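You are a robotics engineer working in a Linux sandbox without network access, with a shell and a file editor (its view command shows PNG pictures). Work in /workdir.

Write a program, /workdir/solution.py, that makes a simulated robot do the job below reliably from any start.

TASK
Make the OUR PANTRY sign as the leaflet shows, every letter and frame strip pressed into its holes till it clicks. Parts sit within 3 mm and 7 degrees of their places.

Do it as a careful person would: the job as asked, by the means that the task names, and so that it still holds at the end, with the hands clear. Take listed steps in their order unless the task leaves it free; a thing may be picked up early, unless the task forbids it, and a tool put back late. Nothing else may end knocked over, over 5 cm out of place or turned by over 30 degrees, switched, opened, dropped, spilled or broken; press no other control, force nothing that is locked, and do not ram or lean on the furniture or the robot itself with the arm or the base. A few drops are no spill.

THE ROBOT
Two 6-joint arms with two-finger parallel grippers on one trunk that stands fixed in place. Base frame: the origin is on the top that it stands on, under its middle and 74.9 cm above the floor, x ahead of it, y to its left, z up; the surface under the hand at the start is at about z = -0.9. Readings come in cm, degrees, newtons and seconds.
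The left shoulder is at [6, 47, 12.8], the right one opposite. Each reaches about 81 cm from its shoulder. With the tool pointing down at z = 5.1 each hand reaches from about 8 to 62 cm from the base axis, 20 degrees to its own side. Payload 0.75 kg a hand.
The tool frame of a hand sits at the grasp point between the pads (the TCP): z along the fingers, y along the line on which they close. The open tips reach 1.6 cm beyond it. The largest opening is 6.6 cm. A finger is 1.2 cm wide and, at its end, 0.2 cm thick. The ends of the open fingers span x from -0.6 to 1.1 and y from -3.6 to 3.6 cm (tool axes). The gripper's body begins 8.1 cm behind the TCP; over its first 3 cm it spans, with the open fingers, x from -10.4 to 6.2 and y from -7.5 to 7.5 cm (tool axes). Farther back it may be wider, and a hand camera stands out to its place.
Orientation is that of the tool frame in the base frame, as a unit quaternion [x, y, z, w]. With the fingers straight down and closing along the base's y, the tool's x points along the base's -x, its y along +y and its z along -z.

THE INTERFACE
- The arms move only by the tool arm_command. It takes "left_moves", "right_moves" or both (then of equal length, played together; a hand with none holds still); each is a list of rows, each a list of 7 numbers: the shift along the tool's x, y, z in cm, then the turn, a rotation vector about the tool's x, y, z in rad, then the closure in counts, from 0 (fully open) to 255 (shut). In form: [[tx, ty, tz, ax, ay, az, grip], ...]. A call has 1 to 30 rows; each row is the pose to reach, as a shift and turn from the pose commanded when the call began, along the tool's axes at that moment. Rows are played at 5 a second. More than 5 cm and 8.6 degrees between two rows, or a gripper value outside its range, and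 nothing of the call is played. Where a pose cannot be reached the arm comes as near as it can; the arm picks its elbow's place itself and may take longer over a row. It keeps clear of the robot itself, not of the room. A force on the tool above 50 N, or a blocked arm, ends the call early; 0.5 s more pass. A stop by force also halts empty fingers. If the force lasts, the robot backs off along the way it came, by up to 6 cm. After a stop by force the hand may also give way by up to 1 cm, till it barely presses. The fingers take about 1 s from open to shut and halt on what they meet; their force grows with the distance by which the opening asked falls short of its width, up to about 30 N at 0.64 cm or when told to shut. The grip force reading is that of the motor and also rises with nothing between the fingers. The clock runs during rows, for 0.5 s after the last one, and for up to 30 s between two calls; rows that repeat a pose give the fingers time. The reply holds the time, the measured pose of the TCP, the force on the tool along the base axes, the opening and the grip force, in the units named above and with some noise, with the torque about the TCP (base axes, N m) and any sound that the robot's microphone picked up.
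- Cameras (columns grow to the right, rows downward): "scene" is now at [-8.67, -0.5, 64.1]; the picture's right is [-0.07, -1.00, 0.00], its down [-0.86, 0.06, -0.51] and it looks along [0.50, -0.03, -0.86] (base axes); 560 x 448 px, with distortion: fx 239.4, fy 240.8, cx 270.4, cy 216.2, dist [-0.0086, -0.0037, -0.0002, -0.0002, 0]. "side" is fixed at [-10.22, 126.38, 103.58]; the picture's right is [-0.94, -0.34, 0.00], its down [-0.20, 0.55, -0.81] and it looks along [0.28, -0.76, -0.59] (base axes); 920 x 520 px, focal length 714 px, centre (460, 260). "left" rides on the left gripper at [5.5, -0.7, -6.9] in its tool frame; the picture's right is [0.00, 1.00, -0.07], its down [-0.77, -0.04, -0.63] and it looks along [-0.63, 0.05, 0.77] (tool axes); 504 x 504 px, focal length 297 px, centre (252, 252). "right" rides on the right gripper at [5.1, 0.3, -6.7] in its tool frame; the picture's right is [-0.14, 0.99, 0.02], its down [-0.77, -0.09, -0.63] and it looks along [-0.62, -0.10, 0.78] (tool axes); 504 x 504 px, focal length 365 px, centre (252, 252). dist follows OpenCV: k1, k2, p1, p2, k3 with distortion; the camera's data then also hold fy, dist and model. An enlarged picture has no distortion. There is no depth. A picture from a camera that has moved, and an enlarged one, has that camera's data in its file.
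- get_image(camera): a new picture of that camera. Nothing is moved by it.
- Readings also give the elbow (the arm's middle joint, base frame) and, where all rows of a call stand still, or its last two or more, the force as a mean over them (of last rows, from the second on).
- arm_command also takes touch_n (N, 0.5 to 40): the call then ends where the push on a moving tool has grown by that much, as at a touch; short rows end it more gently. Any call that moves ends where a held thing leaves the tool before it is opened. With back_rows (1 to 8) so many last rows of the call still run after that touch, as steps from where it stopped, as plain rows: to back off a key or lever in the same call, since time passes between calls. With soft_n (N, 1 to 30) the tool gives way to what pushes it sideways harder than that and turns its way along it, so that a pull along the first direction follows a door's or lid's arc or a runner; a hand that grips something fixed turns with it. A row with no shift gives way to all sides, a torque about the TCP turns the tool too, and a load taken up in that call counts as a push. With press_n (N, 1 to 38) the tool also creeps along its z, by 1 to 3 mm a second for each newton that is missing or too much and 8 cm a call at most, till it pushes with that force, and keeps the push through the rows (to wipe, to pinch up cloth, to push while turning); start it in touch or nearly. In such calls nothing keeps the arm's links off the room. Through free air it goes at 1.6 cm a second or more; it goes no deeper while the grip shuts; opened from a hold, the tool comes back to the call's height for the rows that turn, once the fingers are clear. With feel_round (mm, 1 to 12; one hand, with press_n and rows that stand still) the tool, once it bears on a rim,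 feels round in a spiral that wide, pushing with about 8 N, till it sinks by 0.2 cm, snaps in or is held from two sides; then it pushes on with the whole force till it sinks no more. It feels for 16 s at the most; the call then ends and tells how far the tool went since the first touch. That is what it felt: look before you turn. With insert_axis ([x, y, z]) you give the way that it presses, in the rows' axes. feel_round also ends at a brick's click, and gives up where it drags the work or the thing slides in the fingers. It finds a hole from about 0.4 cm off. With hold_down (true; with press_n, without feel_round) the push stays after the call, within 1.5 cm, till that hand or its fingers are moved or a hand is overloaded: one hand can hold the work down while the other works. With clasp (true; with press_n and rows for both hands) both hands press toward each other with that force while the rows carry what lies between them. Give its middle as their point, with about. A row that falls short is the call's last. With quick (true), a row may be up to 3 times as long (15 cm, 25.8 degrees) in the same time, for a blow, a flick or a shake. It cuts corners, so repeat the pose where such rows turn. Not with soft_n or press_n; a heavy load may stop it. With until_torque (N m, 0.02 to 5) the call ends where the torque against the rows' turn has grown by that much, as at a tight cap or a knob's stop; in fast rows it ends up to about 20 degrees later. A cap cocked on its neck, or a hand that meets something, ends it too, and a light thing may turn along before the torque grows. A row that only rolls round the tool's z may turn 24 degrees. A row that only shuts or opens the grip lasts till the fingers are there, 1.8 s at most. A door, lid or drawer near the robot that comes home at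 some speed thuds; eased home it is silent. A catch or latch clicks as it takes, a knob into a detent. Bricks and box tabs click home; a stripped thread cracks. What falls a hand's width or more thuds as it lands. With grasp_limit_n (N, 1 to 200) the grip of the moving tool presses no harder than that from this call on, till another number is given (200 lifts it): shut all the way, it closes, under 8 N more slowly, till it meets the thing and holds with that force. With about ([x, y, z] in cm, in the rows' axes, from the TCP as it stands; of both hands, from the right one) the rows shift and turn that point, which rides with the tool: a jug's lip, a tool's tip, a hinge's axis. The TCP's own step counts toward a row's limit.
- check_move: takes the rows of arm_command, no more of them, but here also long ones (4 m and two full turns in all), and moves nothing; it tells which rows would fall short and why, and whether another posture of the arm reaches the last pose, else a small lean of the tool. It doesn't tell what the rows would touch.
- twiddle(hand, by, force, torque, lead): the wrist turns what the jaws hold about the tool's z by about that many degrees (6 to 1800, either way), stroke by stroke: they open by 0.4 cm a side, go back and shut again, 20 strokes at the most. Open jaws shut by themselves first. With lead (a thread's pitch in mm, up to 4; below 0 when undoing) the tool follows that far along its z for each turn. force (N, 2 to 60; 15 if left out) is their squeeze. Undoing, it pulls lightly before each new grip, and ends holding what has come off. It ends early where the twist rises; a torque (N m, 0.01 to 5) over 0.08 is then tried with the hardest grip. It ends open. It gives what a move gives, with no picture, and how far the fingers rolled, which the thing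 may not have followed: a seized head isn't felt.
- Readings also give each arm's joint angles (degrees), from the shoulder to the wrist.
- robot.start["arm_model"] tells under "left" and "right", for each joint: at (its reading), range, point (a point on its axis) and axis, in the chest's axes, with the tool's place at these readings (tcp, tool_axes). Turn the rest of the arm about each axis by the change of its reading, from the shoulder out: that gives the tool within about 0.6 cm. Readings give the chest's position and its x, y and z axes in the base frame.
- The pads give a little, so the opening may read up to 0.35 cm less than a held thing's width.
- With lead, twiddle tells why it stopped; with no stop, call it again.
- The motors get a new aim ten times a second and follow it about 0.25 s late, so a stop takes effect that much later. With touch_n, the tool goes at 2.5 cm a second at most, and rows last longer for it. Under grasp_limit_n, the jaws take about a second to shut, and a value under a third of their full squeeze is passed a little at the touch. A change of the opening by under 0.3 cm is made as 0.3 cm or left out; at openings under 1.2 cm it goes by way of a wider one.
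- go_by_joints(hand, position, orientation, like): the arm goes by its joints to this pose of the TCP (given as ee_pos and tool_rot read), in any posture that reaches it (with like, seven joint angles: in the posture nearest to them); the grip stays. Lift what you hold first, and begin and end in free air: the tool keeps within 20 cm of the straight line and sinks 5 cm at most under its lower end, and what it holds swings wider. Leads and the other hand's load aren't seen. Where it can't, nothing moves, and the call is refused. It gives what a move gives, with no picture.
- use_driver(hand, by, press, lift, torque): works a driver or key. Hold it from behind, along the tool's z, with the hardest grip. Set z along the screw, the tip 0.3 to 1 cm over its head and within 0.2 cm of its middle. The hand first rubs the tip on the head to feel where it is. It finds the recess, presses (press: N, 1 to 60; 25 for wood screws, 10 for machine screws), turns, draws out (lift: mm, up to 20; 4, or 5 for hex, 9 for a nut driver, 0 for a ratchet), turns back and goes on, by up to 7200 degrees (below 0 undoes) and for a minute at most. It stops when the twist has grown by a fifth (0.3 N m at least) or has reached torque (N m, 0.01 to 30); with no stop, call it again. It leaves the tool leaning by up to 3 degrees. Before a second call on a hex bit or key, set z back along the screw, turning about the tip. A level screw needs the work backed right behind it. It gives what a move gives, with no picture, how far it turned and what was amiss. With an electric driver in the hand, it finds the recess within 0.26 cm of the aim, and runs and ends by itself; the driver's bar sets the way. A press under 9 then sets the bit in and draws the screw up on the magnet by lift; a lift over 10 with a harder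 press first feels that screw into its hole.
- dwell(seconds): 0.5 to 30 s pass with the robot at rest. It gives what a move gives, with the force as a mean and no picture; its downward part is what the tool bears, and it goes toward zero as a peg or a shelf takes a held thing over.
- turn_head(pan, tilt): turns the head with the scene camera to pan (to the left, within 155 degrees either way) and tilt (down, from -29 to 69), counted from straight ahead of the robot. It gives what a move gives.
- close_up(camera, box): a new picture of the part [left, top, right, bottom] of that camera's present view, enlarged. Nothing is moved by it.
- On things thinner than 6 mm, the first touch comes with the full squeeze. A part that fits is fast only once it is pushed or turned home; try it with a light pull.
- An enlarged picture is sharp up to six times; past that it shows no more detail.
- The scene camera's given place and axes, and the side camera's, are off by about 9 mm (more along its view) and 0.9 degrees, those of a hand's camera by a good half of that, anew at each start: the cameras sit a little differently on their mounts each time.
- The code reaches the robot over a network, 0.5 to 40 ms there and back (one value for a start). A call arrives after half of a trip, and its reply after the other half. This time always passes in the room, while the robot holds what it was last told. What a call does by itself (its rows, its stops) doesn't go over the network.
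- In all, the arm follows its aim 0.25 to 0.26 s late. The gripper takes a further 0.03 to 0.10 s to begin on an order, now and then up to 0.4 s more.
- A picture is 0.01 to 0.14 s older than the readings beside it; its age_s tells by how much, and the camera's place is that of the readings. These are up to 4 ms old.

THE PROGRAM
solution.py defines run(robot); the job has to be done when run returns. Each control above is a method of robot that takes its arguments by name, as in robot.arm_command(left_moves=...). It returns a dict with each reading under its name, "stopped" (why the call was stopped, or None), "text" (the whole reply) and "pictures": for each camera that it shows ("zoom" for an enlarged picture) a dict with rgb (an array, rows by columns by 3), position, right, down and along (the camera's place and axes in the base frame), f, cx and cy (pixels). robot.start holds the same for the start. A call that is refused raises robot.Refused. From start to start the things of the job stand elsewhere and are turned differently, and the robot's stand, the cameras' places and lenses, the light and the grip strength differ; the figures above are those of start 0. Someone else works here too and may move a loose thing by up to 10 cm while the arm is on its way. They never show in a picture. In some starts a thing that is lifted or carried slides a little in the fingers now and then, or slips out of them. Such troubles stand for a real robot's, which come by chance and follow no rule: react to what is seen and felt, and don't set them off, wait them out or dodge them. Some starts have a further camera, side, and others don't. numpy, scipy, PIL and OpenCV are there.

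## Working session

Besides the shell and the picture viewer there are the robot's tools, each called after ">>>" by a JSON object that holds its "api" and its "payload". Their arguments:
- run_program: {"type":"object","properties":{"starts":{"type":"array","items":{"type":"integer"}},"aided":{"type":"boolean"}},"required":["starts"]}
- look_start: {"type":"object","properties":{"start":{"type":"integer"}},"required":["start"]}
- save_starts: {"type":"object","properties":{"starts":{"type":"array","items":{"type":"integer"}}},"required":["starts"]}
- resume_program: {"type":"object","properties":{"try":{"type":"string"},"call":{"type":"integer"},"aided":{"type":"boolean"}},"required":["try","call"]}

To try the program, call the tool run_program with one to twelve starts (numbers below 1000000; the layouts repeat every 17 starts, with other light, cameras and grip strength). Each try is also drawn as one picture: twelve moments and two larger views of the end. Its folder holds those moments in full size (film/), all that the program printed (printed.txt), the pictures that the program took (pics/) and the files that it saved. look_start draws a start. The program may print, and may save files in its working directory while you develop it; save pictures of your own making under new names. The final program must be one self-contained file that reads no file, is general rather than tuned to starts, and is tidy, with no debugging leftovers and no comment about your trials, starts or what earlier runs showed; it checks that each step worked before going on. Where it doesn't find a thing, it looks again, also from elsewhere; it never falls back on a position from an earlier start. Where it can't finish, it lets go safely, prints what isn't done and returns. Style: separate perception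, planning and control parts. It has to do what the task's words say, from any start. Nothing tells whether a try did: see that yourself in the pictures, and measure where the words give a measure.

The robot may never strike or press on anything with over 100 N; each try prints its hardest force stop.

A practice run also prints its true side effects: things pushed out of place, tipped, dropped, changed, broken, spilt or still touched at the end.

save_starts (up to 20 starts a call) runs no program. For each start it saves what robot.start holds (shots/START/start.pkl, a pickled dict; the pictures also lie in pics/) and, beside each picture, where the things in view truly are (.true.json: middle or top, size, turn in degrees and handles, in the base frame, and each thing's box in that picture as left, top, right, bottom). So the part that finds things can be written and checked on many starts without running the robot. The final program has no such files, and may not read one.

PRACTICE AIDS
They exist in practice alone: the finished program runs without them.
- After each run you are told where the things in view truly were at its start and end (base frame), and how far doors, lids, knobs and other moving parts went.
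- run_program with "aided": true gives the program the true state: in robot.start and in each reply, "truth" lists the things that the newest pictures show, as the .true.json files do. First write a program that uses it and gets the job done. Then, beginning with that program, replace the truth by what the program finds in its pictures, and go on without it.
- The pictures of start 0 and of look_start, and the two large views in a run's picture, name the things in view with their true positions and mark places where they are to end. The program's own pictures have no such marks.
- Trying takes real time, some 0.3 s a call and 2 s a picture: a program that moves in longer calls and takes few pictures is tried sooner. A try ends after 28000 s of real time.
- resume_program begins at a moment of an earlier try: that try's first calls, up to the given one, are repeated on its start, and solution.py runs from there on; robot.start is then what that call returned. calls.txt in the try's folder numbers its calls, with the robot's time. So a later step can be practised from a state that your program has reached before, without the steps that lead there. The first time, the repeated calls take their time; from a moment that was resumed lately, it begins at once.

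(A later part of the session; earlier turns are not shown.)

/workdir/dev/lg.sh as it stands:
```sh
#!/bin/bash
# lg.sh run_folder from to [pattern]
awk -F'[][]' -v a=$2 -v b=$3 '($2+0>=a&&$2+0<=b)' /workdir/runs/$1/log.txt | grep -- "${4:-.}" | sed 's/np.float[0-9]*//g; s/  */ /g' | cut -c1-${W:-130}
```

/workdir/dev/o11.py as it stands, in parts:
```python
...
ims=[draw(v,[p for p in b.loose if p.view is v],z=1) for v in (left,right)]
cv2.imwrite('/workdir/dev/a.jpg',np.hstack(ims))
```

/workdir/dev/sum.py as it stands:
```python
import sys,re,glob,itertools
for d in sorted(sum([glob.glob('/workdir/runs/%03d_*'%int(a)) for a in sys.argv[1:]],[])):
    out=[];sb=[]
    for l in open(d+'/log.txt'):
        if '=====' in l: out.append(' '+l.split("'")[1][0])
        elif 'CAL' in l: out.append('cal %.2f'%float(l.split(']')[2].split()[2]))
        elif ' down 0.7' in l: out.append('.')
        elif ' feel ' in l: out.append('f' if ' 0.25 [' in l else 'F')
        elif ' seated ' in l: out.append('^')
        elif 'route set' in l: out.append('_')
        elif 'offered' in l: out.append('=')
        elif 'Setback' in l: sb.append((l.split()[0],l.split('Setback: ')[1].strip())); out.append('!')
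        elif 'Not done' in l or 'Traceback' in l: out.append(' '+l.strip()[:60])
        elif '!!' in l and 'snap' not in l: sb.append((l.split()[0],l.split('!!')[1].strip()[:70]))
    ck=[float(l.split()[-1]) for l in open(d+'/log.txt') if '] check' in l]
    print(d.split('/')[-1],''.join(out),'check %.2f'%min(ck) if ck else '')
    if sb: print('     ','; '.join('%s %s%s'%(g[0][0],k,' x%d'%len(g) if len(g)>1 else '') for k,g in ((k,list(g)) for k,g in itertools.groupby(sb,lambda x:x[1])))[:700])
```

>>> {"api": "run_program", "payload": {"starts": [113,119], "aided": true}}

```text
start 113: the program ran to its end; ended at 819 s after 497 calls; force stops 0; side effects: none; picture: runs/022_start113/film.png
truly, at the start (base frame, cm): sign board middle [29.2, -6.6, 0.3], turned -30.0 degrees; o-shaped letter middle [33.7, 23.1, 1.3], turned 95.0 degrees; u-shaped letter middle [26.0, 27.7, 1.3], turned -85.0 degrees; r-shaped letter middle [40.9, 23.6, 1.3], turned -86.0 degrees; p-shaped letter middle [33.2, 28.3, 1.3], turned -86.0 degrees; a-shaped letter middle [26.8, 17.3, 1.3], turned -85.0 degrees; n-shaped letter middle [40.5, 28.9, 1.3], turned 94.0 degrees; t-shaped letter middle [34.1, 17.9, 1.3], turned -84.0 degrees; r-shaped letter middle [26.4, 22.5, 1.3], turned -86.0 degrees; y-shaped letter middle [41.3, 18.5, 1.3], turned -85.0 degrees; long frame strip middle [38.4, -32.8, 1.5], turned -179.0 degrees; long frame strip middle [38.6, -40.6, 1.5], turned -179.0 degrees; short frame strip middle [39.0, -25.9, 0.5], turned -82.0 degrees; short frame strip middle [38.7, -44.5, 1.5], turned 91.0 degrees; letter board middle [33.6, 23.1, 0.4], turned -85.0 degrees; pantry sign leaflet middle [60.1, -5.5, 13.0], turned -86.0 degrees
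truly, at the end (base frame, cm): sign board middle [29.2, -6.8, 0.3], turned -30.0 degrees; o-shaped letter middle [26.9, -1.6, 1.2], turned 151.0 degrees; u-shaped letter middle [30.8, -3.8, 1.2], turned -30.0 degrees; r-shaped letter middle [33.2, -13.0, 1.2], turned -29.0 degrees; p-shaped letter middle [18.0, -4.3, 1.2], turned -30.0 degrees; a-shaped letter middle [21.8, -6.5, 1.2], turned -30.0 degrees; n-shaped letter middle [25.6, -8.7, 1.2], turned 150.0 degrees; t-shaped letter middle [29.4, -10.8, 1.2], turned -30.0 degrees; r-shaped letter middle [34.7, -6.1, 1.2], turned -29.0 degrees; y-shaped letter middle [37.0, -15.1, 1.2], turned -29.0 degrees; long frame strip middle [24.9, -14.2, 1.4], turned 150.0 degrees; long frame strip middle [33.4, 0.7, 1.4], turned 150.0 degrees; short frame strip middle [16.2, 0.6, 1.4], turned -30.0 degrees; short frame strip middle [42.1, -14.1, 1.4], turned 150.0 degrees; frame board middle [38.6, -38.6, 0.4], turned -89.0 degrees; striped tea towel middle [11.3, -85.6, 2.2], its own corners [[22.4, -92.5, 1.4], [11.2, -80.1, 0.4], [15.1, -79.6, 1.5], [3.1, -96.8, 0.4]], 29% lying open

start 119: the program ran to its end; ended at 868 s after 513 calls; force stops 0; side effects: none; picture: runs/022_start119/film.png
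truly, at the start (base frame, cm): sign board middle [36.4, -2.7, -0.3], turned 178.0 degrees; o-shaped letter middle [38.0, 27.7, 0.7], turned 95.0 degrees; u-shaped letter middle [30.1, 32.4, 0.7], turned -85.0 degrees; r-shaped letter middle [45.4, 28.3, 0.7], turned -85.0 degrees; p-shaped letter middle [37.5, 33.1, 0.7], turned -84.0 degrees; a-shaped letter middle [31.0, 21.7, 0.7], turned -85.0 degrees; n-shaped letter middle [44.9, 33.7, 0.7], turned 95.0 degrees; t-shaped letter middle [38.0, 20.2, 0.7], turned -4.0 degrees; r-shaped letter middle [30.5, 27.1, 0.7], turned -85.0 degrees; y-shaped letter middle [45.9, 23.0, 0.7], turned -85.0 degrees; long frame strip middle [34.8, -28.8, 0.9], turned 179.0 degrees; long frame strip middle [34.7, -36.8, 0.9], turned 179.0 degrees; short frame strip middle [34.7, -32.8, 0.9], turned 89.0 degrees; short frame strip middle [34.6, -40.8, 0.9], turned -90.0 degrees; letter board middle [38.0, 27.7, -0.2], turned -85.0 degrees; pantry sign leaflet middle [65.6, -1.1, 12.4], turned -93.0 degrees
truly, at the end (base frame, cm): sign board middle [36.4, -2.8, -0.3], turned 179.0 degrees; o-shaped letter middle [40.9, -6.3, 0.7], turned -1.0 degrees; u-shaped letter middle [36.4, -6.3, 0.7], turned 179.0 degrees; r-shaped letter middle [29.7, 0.8, 0.7], turned 179.0 degrees; p-shaped letter middle [47.7, 0.6, 0.7], turned 179.0 degrees; a-shaped letter middle [43.2, 0.6, 0.7], turned 180.0 degrees; n-shaped letter middle [38.7, 0.7, 0.7], turned 179.0 degrees; t-shaped letter middle [34.2, 0.7, 0.7], turned 179.0 degrees; r-shaped letter middle [31.8, -6.2, 0.7], turned 179.0 degrees; y-shaped letter middle [25.2, 0.8, 0.7], turned 180.0 degrees; long frame strip middle [36.5, 6.0, 0.9], turned 179.0 degrees; long frame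 strip middle [36.3, -11.6, 0.9], turned 179.0 degrees; short frame strip middle [21.1, -2.6, 0.9], turned -1.0 degrees; short frame strip middle [51.7, -3.0, 0.9], turned -1.0 degrees; striped tea towel middle [12.4, -81.7, 1.6], its own corners [[23.3, -88.9, 0.7], [12.5, -76.1, -0.2], [16.5, -75.8, 0.8], [3.9, -92.6, -0.2]], 29% lying open; frame board middle [34.7, -34.8, -0.2], turned -91.0 degrees
```

```bash
cd /workdir; python3 dev/sum.py 22; cat dev/mkcal.py; cat dev/e5.py | head -30; ls runs/021_start113/pics | grep png | tr '\n' ' ' | sed 's/.png//g' | cut -c600-1900; echo; ls runs/021_start119/pics | grep png | tr '\n' ' ' | sed 's/.png//g' | cut -c400-2300
```

```text
022_start113 cal 0.36 U. R. O. A.ff N. P. R.f T. Y_. l. l.ff s. s. check 0.85
022_start119 cal 0.54 U. R. O_. A. N. P. R. T. Y. l. l! l. s. s! s. check 0.56
      [361] ['stopped in row 6 (right hand): the held thing left the tool; the com; [361] the right arm stopped: stopped in row 6 (right hand): the held thing left the tool; the commanded pose is now the measured one; [450] ['stopped in row 6 (right hand): the held thing left the tool; the com; [450] the right arm stopped: stopped in row 6 (right hand): the held thing left the tool; the commanded pose is now the measured one
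import sys,pickle,numpy as np
sys.path.insert(0,'dev'); from util import rundir,load
c=pickle.load(open(rundir(sys.argv[1])+'/cal.pkl','rb')); s=load(sys.argv[1])[0][2]
print('CAL=',repr((c[0].tolist(),float(c[1]),c[2].tolist(),{h:v.tolist() for h,v in c[3].items()},c[4].tolist())))
S={k:s[k] for k in ('arm_model','chest position','left_ee_pos','right_ee_pos')}
S['pictures']={h:{k:np.array(s['pictures'][h][k]).tolist() for k in ('position','right','down','along')} for h in ('left','right')}
print('START0=',repr(S))
print('''
def resumed(robot):
    robot.start['pictures']=START0['pictures']; job=Job(robot)
    for h,k in job.kinematics.items(): k.__init__(START0,h); k.set_errors(np.array(CAL[3][h])); job.arms[h]._lose_track()
    job.bench=Bench(np.array(CAL[0]),CAL[1]); job.bench.leaflet=Part(Leaflet(),np.array(CAL[4])); job.planner=Planner(job.bench,job.kinematics)
    p=robot.get_image(camera='scene')['pictures']['scene']; job.eyes.overview=View(p,np.array(CAL[2]))
    return job
''')
def run(robot):
    job=resumed(robot); arm=job.arms['right']; arm.opening=0
    T=arm.pose; up=(T[:3,:3].T@UP*2.5).tolist()
    job.link.call('arm_command',right_moves=[[*up,0,0,0,255]]*3)
    arm._lose_track(); arm.jump(arm.aim)
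    for s in SLOTS[:12]: job.bench.seat(s)
    job.find_sign(); seat=job.bench.goals(SLOTS[11])[0]; shape=job.bench.shapes['short strip']
    print('was at',transform(inv(seat)@T,FINGER_END))
    arm=job.arms['left']; arm.opening=0
    for k,s in enumerate((4,3,2,1,0)):
        tool=make_pose(rot_z(9.5*DEG)@DOWN,transform(seat,(s,0,shape.height)))@make_pose(position=-FINGER_END)
        if k==0: job.move(arm,arm.joints_for(shifted(tool,UP*3)))
        arm.glide(shifted(tool,UP*1.2),speed=4); arm.home_in(shifted(tool,UP*.5),[FINGER_END],.15); arm.glide(shifted(tool,UP*-.1),speed=2,free=False)
        print('site',s,arm.miss(tool,FINGER_END))
        ok=arm.press(transform(tool,FINGER_END),42,.8)
        job.lift(arm,1.3)
        if ok: break
ht 370_right 372_right 382_right 383_zoom 411_right 426_right 446_right 464_zoom 466_left 485_zoom 487_left 505_zoom 507_left 520_zoom 522_left 545_zoom 547_left 564_zoom 566_left 581_zoom 584_left 600_zoom 602_left 616_zoom 618_left 632_zoom 634_left 655_zoom 657_left 673_zoom 675_left 689_zoom 691_left 705_zoom 706_zoom 707_zoom 710_right 712_right 714_right 726_right 727_zoom 745_right 746_zoom 774_right 790_right 806_right 824_zoom 826_right 840_zoom 842_left 859_zoom 860_zoom 861_zoom 863_right 865_right 867_right 870_right 873_right 887_left 888_right 905_left 906_zoom 927_right 936_right 937_zoom 955_zoom 956_zoom 

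t 179_right 181_right 184_right 195_right 196_zoom 211_zoom 212_zoom 214_zoom 218_left 220_left 222_left 224_left 227_left 237_left 238_zoom 252_left 261_left 262_zoom 277_left 290_left 291_zoom 309_left 311_left 314_left 316_left 318_left 322_zoom 323_zoom 324_zoom 327_right 329_right 332_left 334_left 339_right 342_right 344_right 346_right 351_left 353_left 356_right 359_left 362_right 367_left 369_left 372_right 375_left 378_right 382_left 385_left 388_right 391_left 394_right 397_zoom 398_zoom 399_zoom 402_right 404_right 407_left 409_left 414_right 417_right 419_right 421_right 425_left 427_left 431_right 434_left 437_right 441_left 443_left 446_right 449_left 452_right 457_left 459_left 462_right 465_left 468_right 471_zoom 472_zoom 473_zoom 476_right 478_right 481_left 483_left 486_right 502_zoom 503_zoom 504_zoom 506_left 508_left 513_right 516_right 518_right 520_right 523_left 525_left 528_left 543_zoom 544_zoom 545_zoom 547_left 549_left 552_left 
```

```bash
cd /workdir/dev; a=$(grep "===== ('long" ../runs/022_start113/log.txt | head -1 | sed 's/\[\([0-9]*\)\].*/\1/'); W=120 ./lg.sh 022_start113 $a $((a+85)) 'route\|load\|down -0.1\|press\|!!'
```

```text
[349] route insert right 0.6 1.4916049403267992 [ 0. 0. -1.]
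[361] load 0.99 [ 0.09 0. -0.06 0.02 -0.07 -0.09]
[369] down -0.1 [ 0.02 -0. 0.07 0.02 0. 0.04] [-2.8 -6.6 4.9]
[370] !! ['heard: snap'] None
[370] press 7.0 [ 0.02 -0.05 -0.07] [ 1.38 2.78 13.89]
[374] route insert right 0.6 1.4916049403267992 [ 0. 0. -1.]
[388] load 0.95 [ 0.15 -0. -0.05 0.1 -0.36 0.08]
[397] down -0.1 [ 0.06 -0.09 0.1 0.16 0.1 0.14] [-2.3 -6.2 1. ]
[398] !! ['heard: snap'] None
[398] press 7.0 [-0.01 -0.05 -0.2 ] [-0.16 -0.14 13.35]
[411] route hand over right 12.4 1.6780555578676493 [ 0.26 0.97 -0. ]
```

```bash
cd /workdir; cat > dev/pm.py <<'E'
import sys,cv2,glob,numpy as np
d,cols,size=sys.argv[1],int(sys.argv[2]),int(sys.argv[3]); ims=[]
for a in sys.argv[4:]:
    im=cv2.imread(glob.glob('/workdir/runs/%s/pics/%s_*.png'%(d,a))[0]); h,w=im.shape[:2]; m=min(h,w)
    im=cv2.resize(im[(h-m)//2:(h+m)//2,(w-m)//2:(w+m)//2],(size,size),interpolation=cv2.INTER_AREA); cv2.putText(im,a,(5,20),0,.6,(0,255,255),2); ims.append(im)
while len(ims)%cols: ims.append(ims[0]*0)
cv2.imwrite('/workdir/dev/a.jpg',np.vstack([np.hstack(ims[k:k+cols]) for k in range(0,len(ims),cols)]))
E
python3 dev/pm.py 021_start113 4 360 382 383 411 426 446 464 466 487; cp dev/a.jpg dev/b.jpg; python3 dev/pm.py 021_start119 4 360 322 339 342 344 476 486 502 528
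```

```text
(no output)
```

View /workdir/dev/b.jpg

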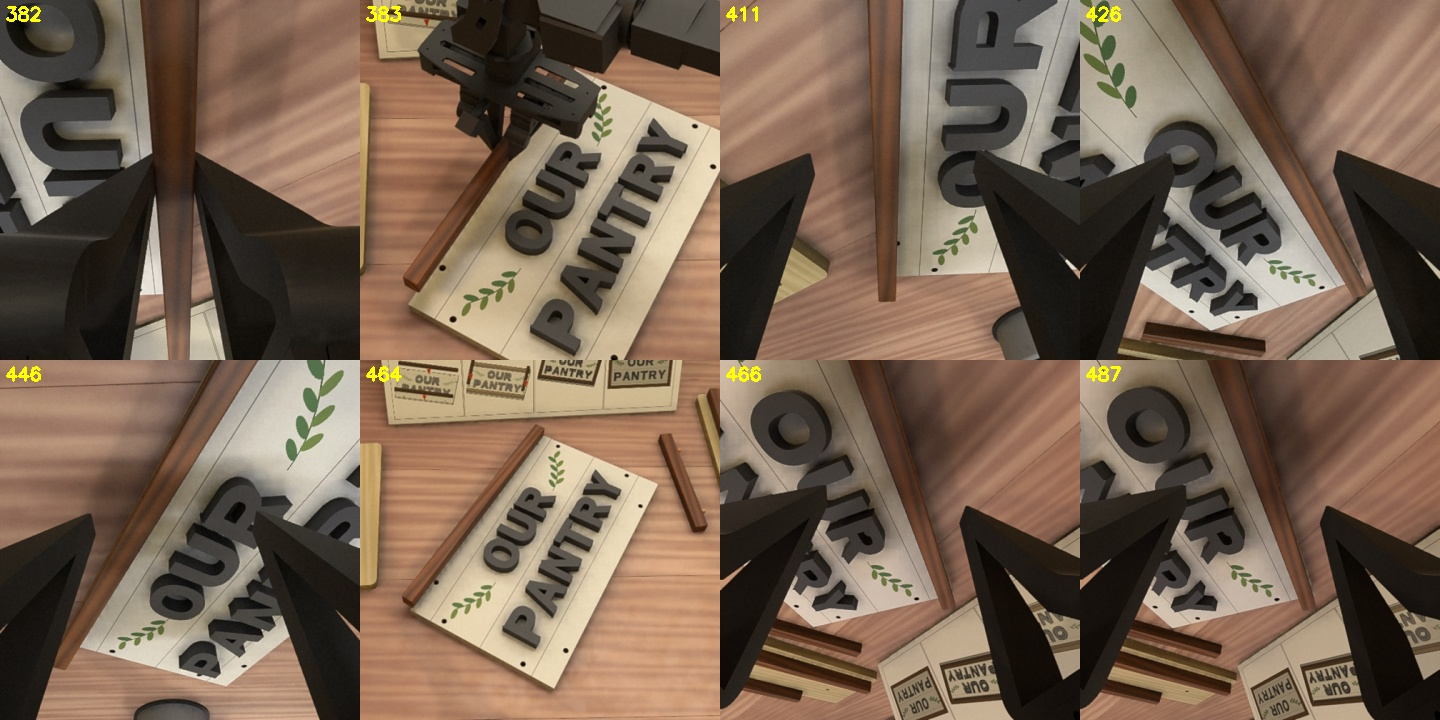

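View /workdir/dev/a.jpg

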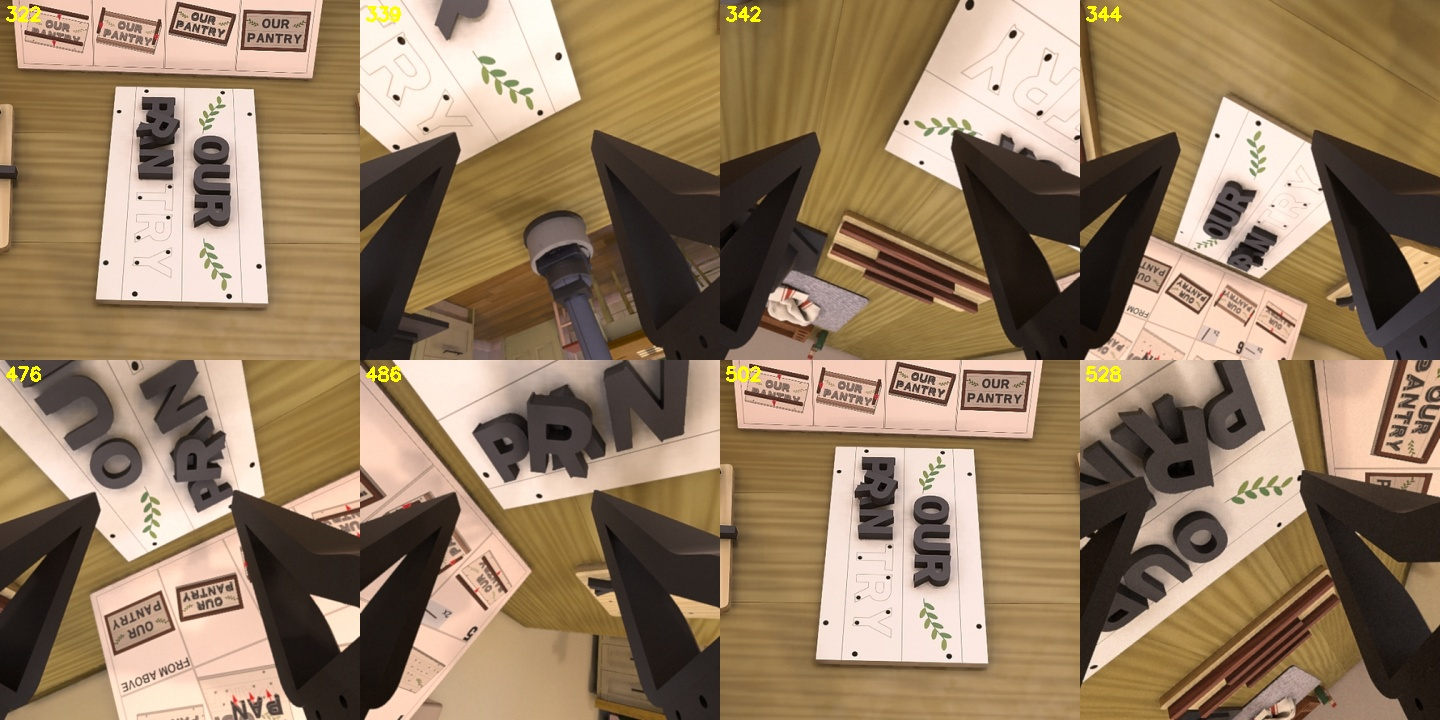

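```bash
cd /workdir && wc -l src/* && cat src/60_job*
```

```text
   121 src/00_geometry.py
    48 src/10_kitdata.py
   326 src/11_kit.py
   162 src/20_robot.py
   220 src/30_views.py
   395 src/31_parts.py
   370 src/40_planning.py
   255 src/50_control.py
   478 src/60_job.py
  2375 total
# ======================================================================================
# The job
# ======================================================================================

HEAD_POSES = ((0, 57), (20, 57), (-20, 57), (0, 45), (0, 68))
PARKING = np.array([26.0, 58.0, 22.0])
ATTEMPTS = 6


@dataclass
class Grip:
    """A part in a hand: the load has its pose in the tool frame, and the origin is where it was taken from."""
    arm: Arm
    hold: Hold
    load: Part
    origin: np.ndarray
    setbacks: int = 0

    @property
    def part(self):
        return Part(self.load.shape, self.arm.pose @ self.load.pose)

    @property
    def firm(self):
        return -0.45 < self.arm.gap - self.hold.width < 0.2

    @property
    def crosswise(self):
        """Whether the opening, less the pads' give, shows that a strip is held by its other two faces."""
        shape = self.load.shape
        other = shape.height + 2 * shape.half_size[1] - self.hold.width
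        return shape.is_strip and abs(self.arm.gap + 0.1 - other) < abs(self.arm.gap + 0.1 - self.hold.width)


class Job:
    def __init__(self, robot):
        self.link = Link(robot)
        self.kinematics = {hand: Kinematics(robot.start, hand) for hand in HANDS}
        self.arms = {hand: Arm(self.link, self.kinematics[hand]) for hand in HANDS}
        self.eyes = Eyes(self.link, self.kinematics)
        self.bench = self.planner = self.grip = None
        self.surveyed = False
        self.unclicked = {}  # slots whose part sits in its holes, with the clicks heard before it went in

    def run(self):
        going = self.persist(self.set_up)
        for _ in range(2):
            while going and self.bench.open_slots:
                slot = self.bench.open_slots[0]
                going = self.persist(self.install, slot) or slot in self.unclicked
            going = going and self.persist(self.check_sign)
            if not going or not self.bench.open_slots:
                break
        self.persist(self.clear_hands)
        left = [slot[0] for slot in (self.bench.open_slots if self.bench else SLOTS)]
        left += [slot[0] + ' (no click)' for slot in self.unclicked]
        print('Not done: ' + ', '.join(left) if left else 'The sign is complete.')

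    def persist(self, step, *arguments):
        """Tries a step again after each setback, a few times, and tells whether it worked."""
        for attempt in range(ATTEMPTS):
            try:
                if attempt:
                    self.recover()
                step(*arguments)
                return True
            except Setback as setback:
                print(f'Setback: {setback}')
        return False

    def recover(self):
        """Gets the hands into free air, and takes nothing on the table for known."""
        self.surveyed = False
        if self.grip:
            self.grip = replace(self.grip, setbacks=self.grip.setbacks + 1) if self.grip.firm else None
        for arm in sorted(self.arms.values(), key=self.carries):
            if not self.carries(arm) and arm.opening < arm.gap + 0.3 < FULL_GAP:
                arm.set_opening(arm.gap + 0.7)
            if self.bench and not self.parked(arm):
                arm.shift(UP * max(self.bench.holder_top + HOVER + 2.5 - arm.pose[2, 3], 0.5))

    def carries(self, arm):
        return self.grip is not None and self.grip.arm is arm

    # ----- moving about -----

    @staticmethod
    def parking(arm):
        return arm.kinematics.inverse(make_pose(DOWN, PARKING * (1, arm.kinematics.side, 1)))

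    def parked(self, arm):
        return abs(arm.aim - self.parking(arm)).max() < 5 * DEG

    def park(self, *hands):
        for arm in map(self.arms.get, hands):
            if not self.parked(arm):
                self.move(arm, self.parking(arm))

    def move(self, arm, q):
        if not arm.tracked:
            arm.jump(arm.aim)
        load = self.grip.load if self.carries(arm) else None
        arm.travel(self.planner.path(arm.hand, arm.aim, q, load), speed=14 if load else 20)
        if load and not self.grip.firm:
            raise Setback(f'the {load.shape.kind} has slipped')

    def clear_hands(self):
        """Lays down what is still held, and takes both hands away from the work."""
        if self.grip:
            self.set_down(self.grip.origin)
        if self.planner:
            self.park(*HANDS)

    # ----- getting to know the place -----

    def set_up(self):
        """Finds the sign and the leaflet, then uses the sign's holes to measure the errors of arms and cameras."""
        for arm in self.arms.values():
            arm.jump(self.parking(arm))
        sight = self.first_sight()
        arms = [self.sight_from_postures(arm) for arm in self.arms.values()]
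        pose, scale, camera, misfit = calibrate(self.bench.sign.pose, self.eyes.overview.stated, [sight], arms)
        print('CAL', pose[:3, 3], yaw_of(pose) / DEG, scale * 33.6, misfit, [len(a[1]) for a in arms])  # DEBUG
        if misfit > 1.2:
            raise Setback('the views of the sign do not agree')
        self.eyes.overview.pose = camera
        self.map_bench(pose, scale)
        dump('cal', (pose, scale, camera, self.kinematics, self.bench.leaflet.pose))  # DEBUG

    def first_sight(self):
        height = SIGN_SIZE[2] - 0.6
        for pan, tilt in HEAD_POSES:
            self.eyes.turn_head(pan, tilt)
            for x, y in ((33, -3), (33, 14), (33, -20), (22, -3)):
                view = self.eyes.scene(np.array([x, y, height]), 52)
                sight = sight_sign(view, height, 1.0, least=20)
                if sight:
                    scale = (view.eye[2] - height) / sight.camera[2, 3]
                    pose = view.pose @ inv(make_pose(sight.camera[:3, :3], sight.camera[:3, 3] * scale))
                    pose = make_pose(rot_z(yaw_of(pose)), at_height(pose[:3, 3], height))
                    self.eyes.overview.pose = pose @ make_pose(sight.camera[:3, :3], sight.camera[:3, 3] * scale)
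                    self.map_bench(pose, scale)
                    return sight
        raise Setback('the sign is not in sight')

    def map_bench(self, sign_pose, scale):
        bench, found = Bench(sign_pose, scale), []
        for y, enough in ((0, 0.5), (15, 0.5), (-15, 0.35)):
            found.append(find_leaflet(self.eyes.scene(np.array([52, y, 0]), 75), bench.sign, bench.table))
            bench.leaflet = max(found, key=lambda each: each.score)
            print('leaflet', bench.leaflet.score, bench.leaflet.middle, yaw_of(bench.leaflet.pose) / DEG)  # DEBUG
            if bench.leaflet.score > enough:
                self.bench, self.planner = bench, Planner(bench, self.kinematics)
                return
        raise Setback('the leaflet is not in sight')

    def sight_from_postures(self, arm):
        kinematics, views, sights = arm.kinematics, [], []
        camera = View(self.link.robot.start['pictures'][arm.hand], kinematics.mount)
        for hull in finger_hulls(FULL_GAP, 0.2):
            camera.cover(hull)
        arm.opening = FULL_GAP
        for posture in self.planner.calibration_postures(arm.hand, camera, 9):
            self.move(arm, posture)
            view, q = self.eyes.hand(arm.hand)
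            views.append(view)
            sights.append((q, sight_sign(view, self.bench.sign.pose[2, 3], self.bench.scale)))
        self.park(arm.hand)
        sights = [(q, sight) for q, sight in sights if sight]
        if len(sights) < 6:
            raise Setback(f'the {arm.hand} camera saw too little of the sign')
        return kinematics, sights, find_finger_ends(views, FULL_GAP, kinematics.stated_mount)

    def find_sign(self):
        """Looks for the sign anew, with the empty hands out of the way."""
        self.park(*(hand for hand, arm in self.arms.items() if not self.carries(arm)))
        sign, found = self.bench.sign, []
        for width, turn, enough in ((56, 40, 0.75), (80, 180, 0.55)):
            view = self.eyes.scene(sign.middle, width)
            found.append(find_body(view, sign.shape, sign.pose, width / 4, turn))
            seen = max(found, key=lambda each: each.score)
            print('sign', seen.score, difference(seen.pose, sign.pose))  # DEBUG
            if seen.score > enough:
                sign.pose = seen.pose
                return view
        raise Setback('the sign is not in sight')

    def survey(self):
        """Finds the sign and the loose parts from the head; the hands look for the next part if it is still lacking."""
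        bench, kind = self.bench, self.bench.open_slots[0][0]
        middle = self.find_sign()
        left, right = (self.eyes.scene(np.array([27, y, bench.table]), 56) for y in (30, -30))
        tiles = [(view, (x, y), 13) for x in (19, 43) for view, y in
                 ((left, 44), (left, 20), (middle, 0), (right, -20), (right, -44))]
        bench.loose = []
        take_stock(bench, tiles)
        if bench.lacking[kind] and bench.shapes[kind].is_letter:
            self.find_stray(bench.shapes[kind], tiles)
        for x, y in grid((32, 16, 46), (0, 20, -20, 38, -38)):
            if not any(part.shape.kind == kind for part in bench.loose):
                views = self.look_from(np.array([x, y, bench.table]), [UP], 30)
                take_stock(bench, [(view, (x, y), 12) for view in views])
        bench.holder_marks += [replace(part) for part in bench.loose]
        self.surveyed = True
        print('stock', ' '.join(f'{p.shape.kind[0]}{p.middle[:2].round(1)}{p.score:.2f}' for p in bench.loose[::-1]))  # DEBUG

    def find_stray(self, shape, tiles):
        """Takes a closer look at the likeliest places of a fallen letter."""
        for _ in range(3):
            guess = stray_letter(self.bench, shape, tiles)
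            if guess and self.inspect(guess):
                self.bench.loose.append(guess)
                return

    def inspect(self, part):
        """Measures from several sides how a part lies, and tells whether it is there."""
        turns = np.radians((90, 270) if part.shape.is_strip else (0, 90, 180, 270)) + yaw_of(part.pose)
        views = self.look_from(part.middle, [unit(UP + 0.5 * rot_z(turn)[:, 0]) for turn in turns], 22)
        if len(views) < 2:
            views += self.look_from(part.middle, [UP, unit(np.array([-0.7, 0, 1]))], 22)
        seen = (strip_from_sides if part.shape.is_strip else letter_from_sides)(part, views, self.bench)
        print('   sides', part.shape.kind, round(seen.score, 2), seen.middle, seen.pose[2, :3], len(views), part.middle)  # DEBUG
        part.inspected, part.other_roll = True, seen.other_roll
        return self.confirm(part, seen, 0.58)

    def confirm(self, part, seen, least):
        """Takes over what a closer look has shown of a part, and tells whether it is there."""
        if seen.score < least:
            self.bench.mirages.append(part)
            return False
        part.pose, part.score = seen.pose, seen.score
        return True

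    def look_from(self, point, directions, distance):
        """Pictures of a point from these directions, taken with the nearer hand."""
        arm = self.arms[HANDS[int(point[1] < 0)]]
        self.park(other_hand(arm.hand))
        arm.opening, views = FULL_GAP, []
        for direction in directions:
            q = self.planner.viewpoint(arm.hand, point, direction, distance)
            if q is not None:
                self.move(arm, q)
                views.append(self.eyes.hand(arm.hand)[0])
                views[-1].slack = 0.08
        return views

    def check_sign(self):
        """Looks whether every part is in its place, and opens the slots of those that are not."""
        self.find_sign()
        view, seated = self.eyes.scene(self.bench.sign.middle, 44), self.bench.seated
        for slot, part in zip(list(self.bench.sign.shape.seated), seated):
            print('check', slot[0], support(part, [view], seated))  # DEBUG
            if support(part, [view], seated) < 0.2:
                self.reopen(slot)

    def reopen(self, slot):
        self.bench.unseat(slot)
        self.unclicked.pop(slot, None)
        self.surveyed = False

    # ----- one part -----

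    def install(self, slot):
        print('=====', slot, self.link.readings['t'])  # DEBUG
        if slot not in self.unclicked:
            self.bring(slot)
        pegs = self.bench.shapes[slot[0]].pegs
        for share in (0.5, 0.3, 0.7):
            if self.link.clicks == self.unclicked[slot]:
                self.press_from_above(slot, pegs[0] + share * (pegs[1] - pegs[0]))
        if self.link.clicks == self.unclicked[slot]:
            raise Setback(f'the {slot[0]} does not click')
        del self.unclicked[slot]

    def bring(self, slot):
        for _ in range(6):
            route = self.planner.route(self.grip.part, slot, self.grip.hold) if self.grip else self.pick_up(slot)
            if route is None or self.grip.setbacks > 1:
                self.grip.hold.cost += 2
                self.set_down(self.grip.origin)
            elif route.action in ('set down', 'tip over'):
                self.set_down(route.target)
                self.surveyed &= route.action == 'set down'
            elif route.action == 'hand over':
                self.hand_over(route.target, route.next_hold)
            elif self.insert(slot, route.target):
                return
        raise Setback(f'the {slot[0]} does not get to its place')

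    def hover(self, hold, part):
        """Brings the open hand above its hold on a part, and gives the picture from there."""
        arm = self.arms[hold.hand]
        self.park(other_hand(arm.hand))
        arm.opening = FULL_GAP
        self.move(arm, arm.joints_for(shifted(part.pose @ hold.tool, UP * (HOVER + 0.8))))
        return self.eyes.hand(arm.hand)[0]

    def approach(self, slot):
        """Brings a hand over the part for a slot, and measures the part with that hand's camera."""
        if not self.surveyed:
            self.survey()
        for _ in range(4):
            for part in list(self.bench.loose):
                doubtful = not part.inspected and (part.shape.is_strip or part.score < 0.7)
                if part.shape.kind == slot[0] and doubtful and not self.inspect(part):
                    self.bench.loose.remove(part)
                    self.surveyed = False
            part, route = self.planner.choose(slot)
            print('route', route.action, route.hold.hand, round(route.cost, 1), route.hold.width, route.hold.tool[:3, 2])  # DEBUG
            view, others = self.hover(route.hold, part), self.bench.others(part)
            seen = fit_part(part, (0.3, 0.3, 0.02, 0.1, 0.1, 2), [view], others)
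            change = difference(seen.pose, part.pose)
            print('   hover', round(seen.score, 2), change * [1, 1, 1, 57, 57, 57], part.shape.is_letter and shows_pegs(seen, view))  # DEBUG
            if not part.inspected and (seen.score < 0.7 or shows_pegs(seen, view)):
                part.score = 0.0
            elif not self.confirm(part, seen, 0.4):
                raise Setback(f'the {slot[0]} has moved')
            elif norm(change[:3]) < 0.6 and norm(change[3:]) < 8 * DEG:
                return part, route, self.planner.finger_play(route.hold, part, others)
        raise Setback(f'the {slot[0]} does not look the same twice')

    def pick_up(self, slot):
        for _ in range(3):
            part, route, play = self.approach(slot)
            self.grip = self.take_hold(part, route.hold, max(play, 0.2))
            if not self.grip.crosswise:
                break
            self.let_go(route.hold, part)
            part.pose, part.other_roll = rolled(part, part.other_roll).pose, -part.other_roll
        else:
            raise Setback(f'it is not clear how the {slot[0]} lies')
        self.bench.loose.remove(part)
        self.grip.arm.shift(UP * self.planner.rise_to_clear(part))
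        if not self.grip.firm:
            raise Setback(f'the {slot[0]} did not come along')
        return route

    def take_hold(self, part, hold, play):
        """Slides the fingers round a part and shuts them. A hold that fails is shunned after."""
        arm, tool = self.arms[hold.hand], part.pose @ hold.tool
        arm.opening, axis = min(hold.width + 2 * play, FULL_GAP), -tool[:3, 2]
        ends = on_fingers(FINGER_END, arm.opening)
        arm.home_in(shifted(tool, axis * 1.7 / max(axis[2], 0.7)), ends, play / 2, axis)
        for back in (0.9, 0.45, 0.15, 0, 0, 0):
            arm.glide(shifted(tool, axis * back), speed=4, free=False)
            miss = arm.miss(tool, ends).mean(axis=0)
            if miss @ axis > back + 0.4:
                hold.cost += 1.5
                arm.glide(shifted(tool, axis * 3), free=False)
                raise Setback(f'the fingers met something on their way to the {part.shape.kind}')
            if norm(miss) < 0.13:
                break
        arm.set_opening(0)
        grip = Grip(arm, hold, Part(part.shape, between_fingers(inv(arm.pose) @ part.pose, hold)), part.pose)
        print('   grasp', miss, arm.miss(tool, ends).mean(axis=0), play, arm.gap - hold.width, arm.force)  # DEBUG
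        if not grip.firm:
            hold.cost += 1.5
            arm.set_opening(max(hold.width, arm.gap) + 2 * play)
            arm.glide(shifted(tool, axis * 3), free=False)
            raise Setback(f'the fingers did not get the {part.shape.kind}')
        return grip

    def measure_load(self, q, views):
        grip = self.grip
        load = pose_in_hand(grip.load, grip.hold, grip.arm.kinematics.tool_pose(q), views)
        print('   load', round(load.score, 2), to_vector(inv(grip.load.pose) @ load.pose) * [1, 1, 1, 57, 57, 57])  # DEBUG
        if load.score > 0.4:
            grip.load = load

    def carry_over(self, pose, height):
        arm = self.grip.arm
        self.park(other_hand(arm.hand))
        self.move(arm, arm.joints_for(shifted(pose @ inv(self.grip.load.pose), UP * height)))

    def let_go(self, hold, part):
        """Opens the fingers as far as the part's neighbours allow, draws them back and lifts the hand."""
        arm, self.grip = self.arms[hold.hand], None
        arm.set_opening(hold.width + 2 * max(self.planner.finger_play(hold, part, self.bench.others(part)), 0.25))
        back = -2 * arm.pose[:3, 2]
        arm.shift(back)
        arm.shift(UP * (self.planner.rise_to_clear(part) - back[2]))

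    def set_down(self, pose):
        arm = self.grip.arm
        self.carry_over(pose, self.planner.rise_to_clear(Part(self.grip.load.shape, pose)))
        view, q = self.eyes.hand(arm.hand)
        self.measure_load(q, [view])
        tool = pose @ inv(self.grip.load.pose)
        arm.home_in(shifted(tool, UP), [FINGER_END], 0.12)
        for above in (0.6, 0.25, 0):
            arm.glide(shifted(tool, UP * above), speed=3, free=False)
            if arm.miss(tool, FINGER_END)[2] > above + 0.3:
                break
        self.bench.loose.append(self.grip.part)
        self.let_go(self.grip.hold, self.bench.loose[-1])

    def hand_over(self, pose, hold):
        """Holds the part out in the air, and has the other hand take it."""
        giver, taker = self.grip.arm, self.arms[hold.hand]
        self.carry_over(pose, 0)
        tool = self.grip.part.pose @ hold.tool
        taker.opening = FULL_GAP
        self.move(taker, taker.joints_for(stand_off(taker.hand, tool)))
        taker.glide(shifted(tool, -4 * tool[:3, 2]))
        (across, _), (view, q) = self.eyes.hand(taker.hand), self.eyes.hand(giver.hand)
        across.slack = 0.1
        self.measure_load(q, [view, across])
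        try:
            grip = self.take_hold(self.grip.part, hold, 0.8)
            giver.set_opening(self.grip.hold.width + 1.6)
            self.grip = replace(grip, origin=self.grip.origin)
        finally:
            empty, tool = (taker, tool) if self.carries(giver) else (giver, giver.pose)
            empty.glide(shifted(tool, -4 * tool[:3, 2]), free=False)
            empty.glide(stand_off(empty.hand, tool), speed=14)

    def sight_seat(self, place):
        """Measures the sign and the held part. Gives the part's seat (a pose on the sign) where the arm has to
        put it, or None if the sign is not where it was."""
        sign, held = self.bench.sign, self.grip.part
        view, q = self.eyes.hand(self.grip.arm.hand)
        scene = self.eyes.scene((sign.middle + held.middle) / 2, 42)
        true = fit_part(sign, (1, 1, 0.01, 0.01, 0.01, 3), [scene], [held], reach=0.7)
        seen = fit_part(true, (0.3, 0.3, 0.05, 0.1, 0.1, 1), [view], [held])
        print('   sign', round(true.score, 2), difference(true.pose, sign.pose) * [1, 1, 1, 57, 57, 57], round(seen.score, 2), difference(seen.pose @ place, true.pose @ place) * [1, 1, 1, 57, 57, 57])  # DEBUG
        if true.score < 0.6:
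            return None
        sign.pose, seen = true.pose, seen if seen.score > 0.5 else true
        scene.pose = seen.pose @ inv(true.pose) @ scene.pose
        self.measure_load(q, [view] if held.shape.is_letter else [view, scene])
        return seen.pose @ place

    def insert(self, slot, goal):
        """Puts the held part into its holes, presses it as it is held, and lets go.
        False if the sign has moved meanwhile."""
        arm, shape = self.grip.arm, self.grip.load.shape
        place, clicks = inv(self.bench.sign.pose) @ goal, self.link.clicks
        for _ in range(4):
            self.carry_over(self.bench.sign.pose @ place, HOVER)
            seat = self.sight_seat(place)
            if seat is None:
                self.find_sign()
                return False
            if lower_pegs(arm, seat, self.grip.load):
                break
            arm.shift(UP * (HOVER - 1))
        else:
            raise Setback(f'the pegs of the {shape.kind} do not find their holes')
        hold, self.grip, self.unclicked[slot] = self.grip.hold, None, clicks
        self.bench.seat(slot)
        if self.link.clicks == clicks:
            arm.press(transform(arm.pose, FINGER_END), limit=30, slide=0.25)
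        self.let_go(hold, Part(shape, self.bench.sign.pose @ place))
        return True

    def press_from_above(self, slot, point):
        """Looks whether the part is still in its holes, and presses on a point of it with the finger ends."""
        if not self.surveyed:
            self.find_sign()
        part = self.bench.part_in(slot)
        hold = self.planner.press(part, point, min(HANDS, key=lambda hand: self.parked(self.arms[hand])))
        if hold is None:
            raise Setback(f'no hand can press on the {slot[0]}')
        arm = self.arms[hold.hand]
        seen = fit_part(part, (0.3, 0.3, 0.1, 1, 1, 2), [self.hover(hold, part)], self.bench.others(part))
        print('   seated', hold.hand, round(hold.cost, 1), hold.width, round(seen.score, 2), difference(seen.pose, part.pose) * [1, 1, 1, 57, 57, 57])  # DEBUG
        if seen.score < 0.35 or norm(seen.middle - part.middle) > 0.6:
            self.reopen(slot)
            raise Setback(f'the {slot[0]} is not in its holes')
        tool, arm.opening = seen.pose @ hold.tool, hold.width
        arm.home_in(shifted(tool, UP * 0.5), [FINGER_END], 0.15)
        arm.glide(shifted(tool, UP * -0.1), speed=2, free=False)
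        arm.press(transform(tool, FINGER_END), limit=44, slide=0.8)
        arm.shift(UP * (HOVER - 1))


def run(robot):
    Job(robot).run()
```

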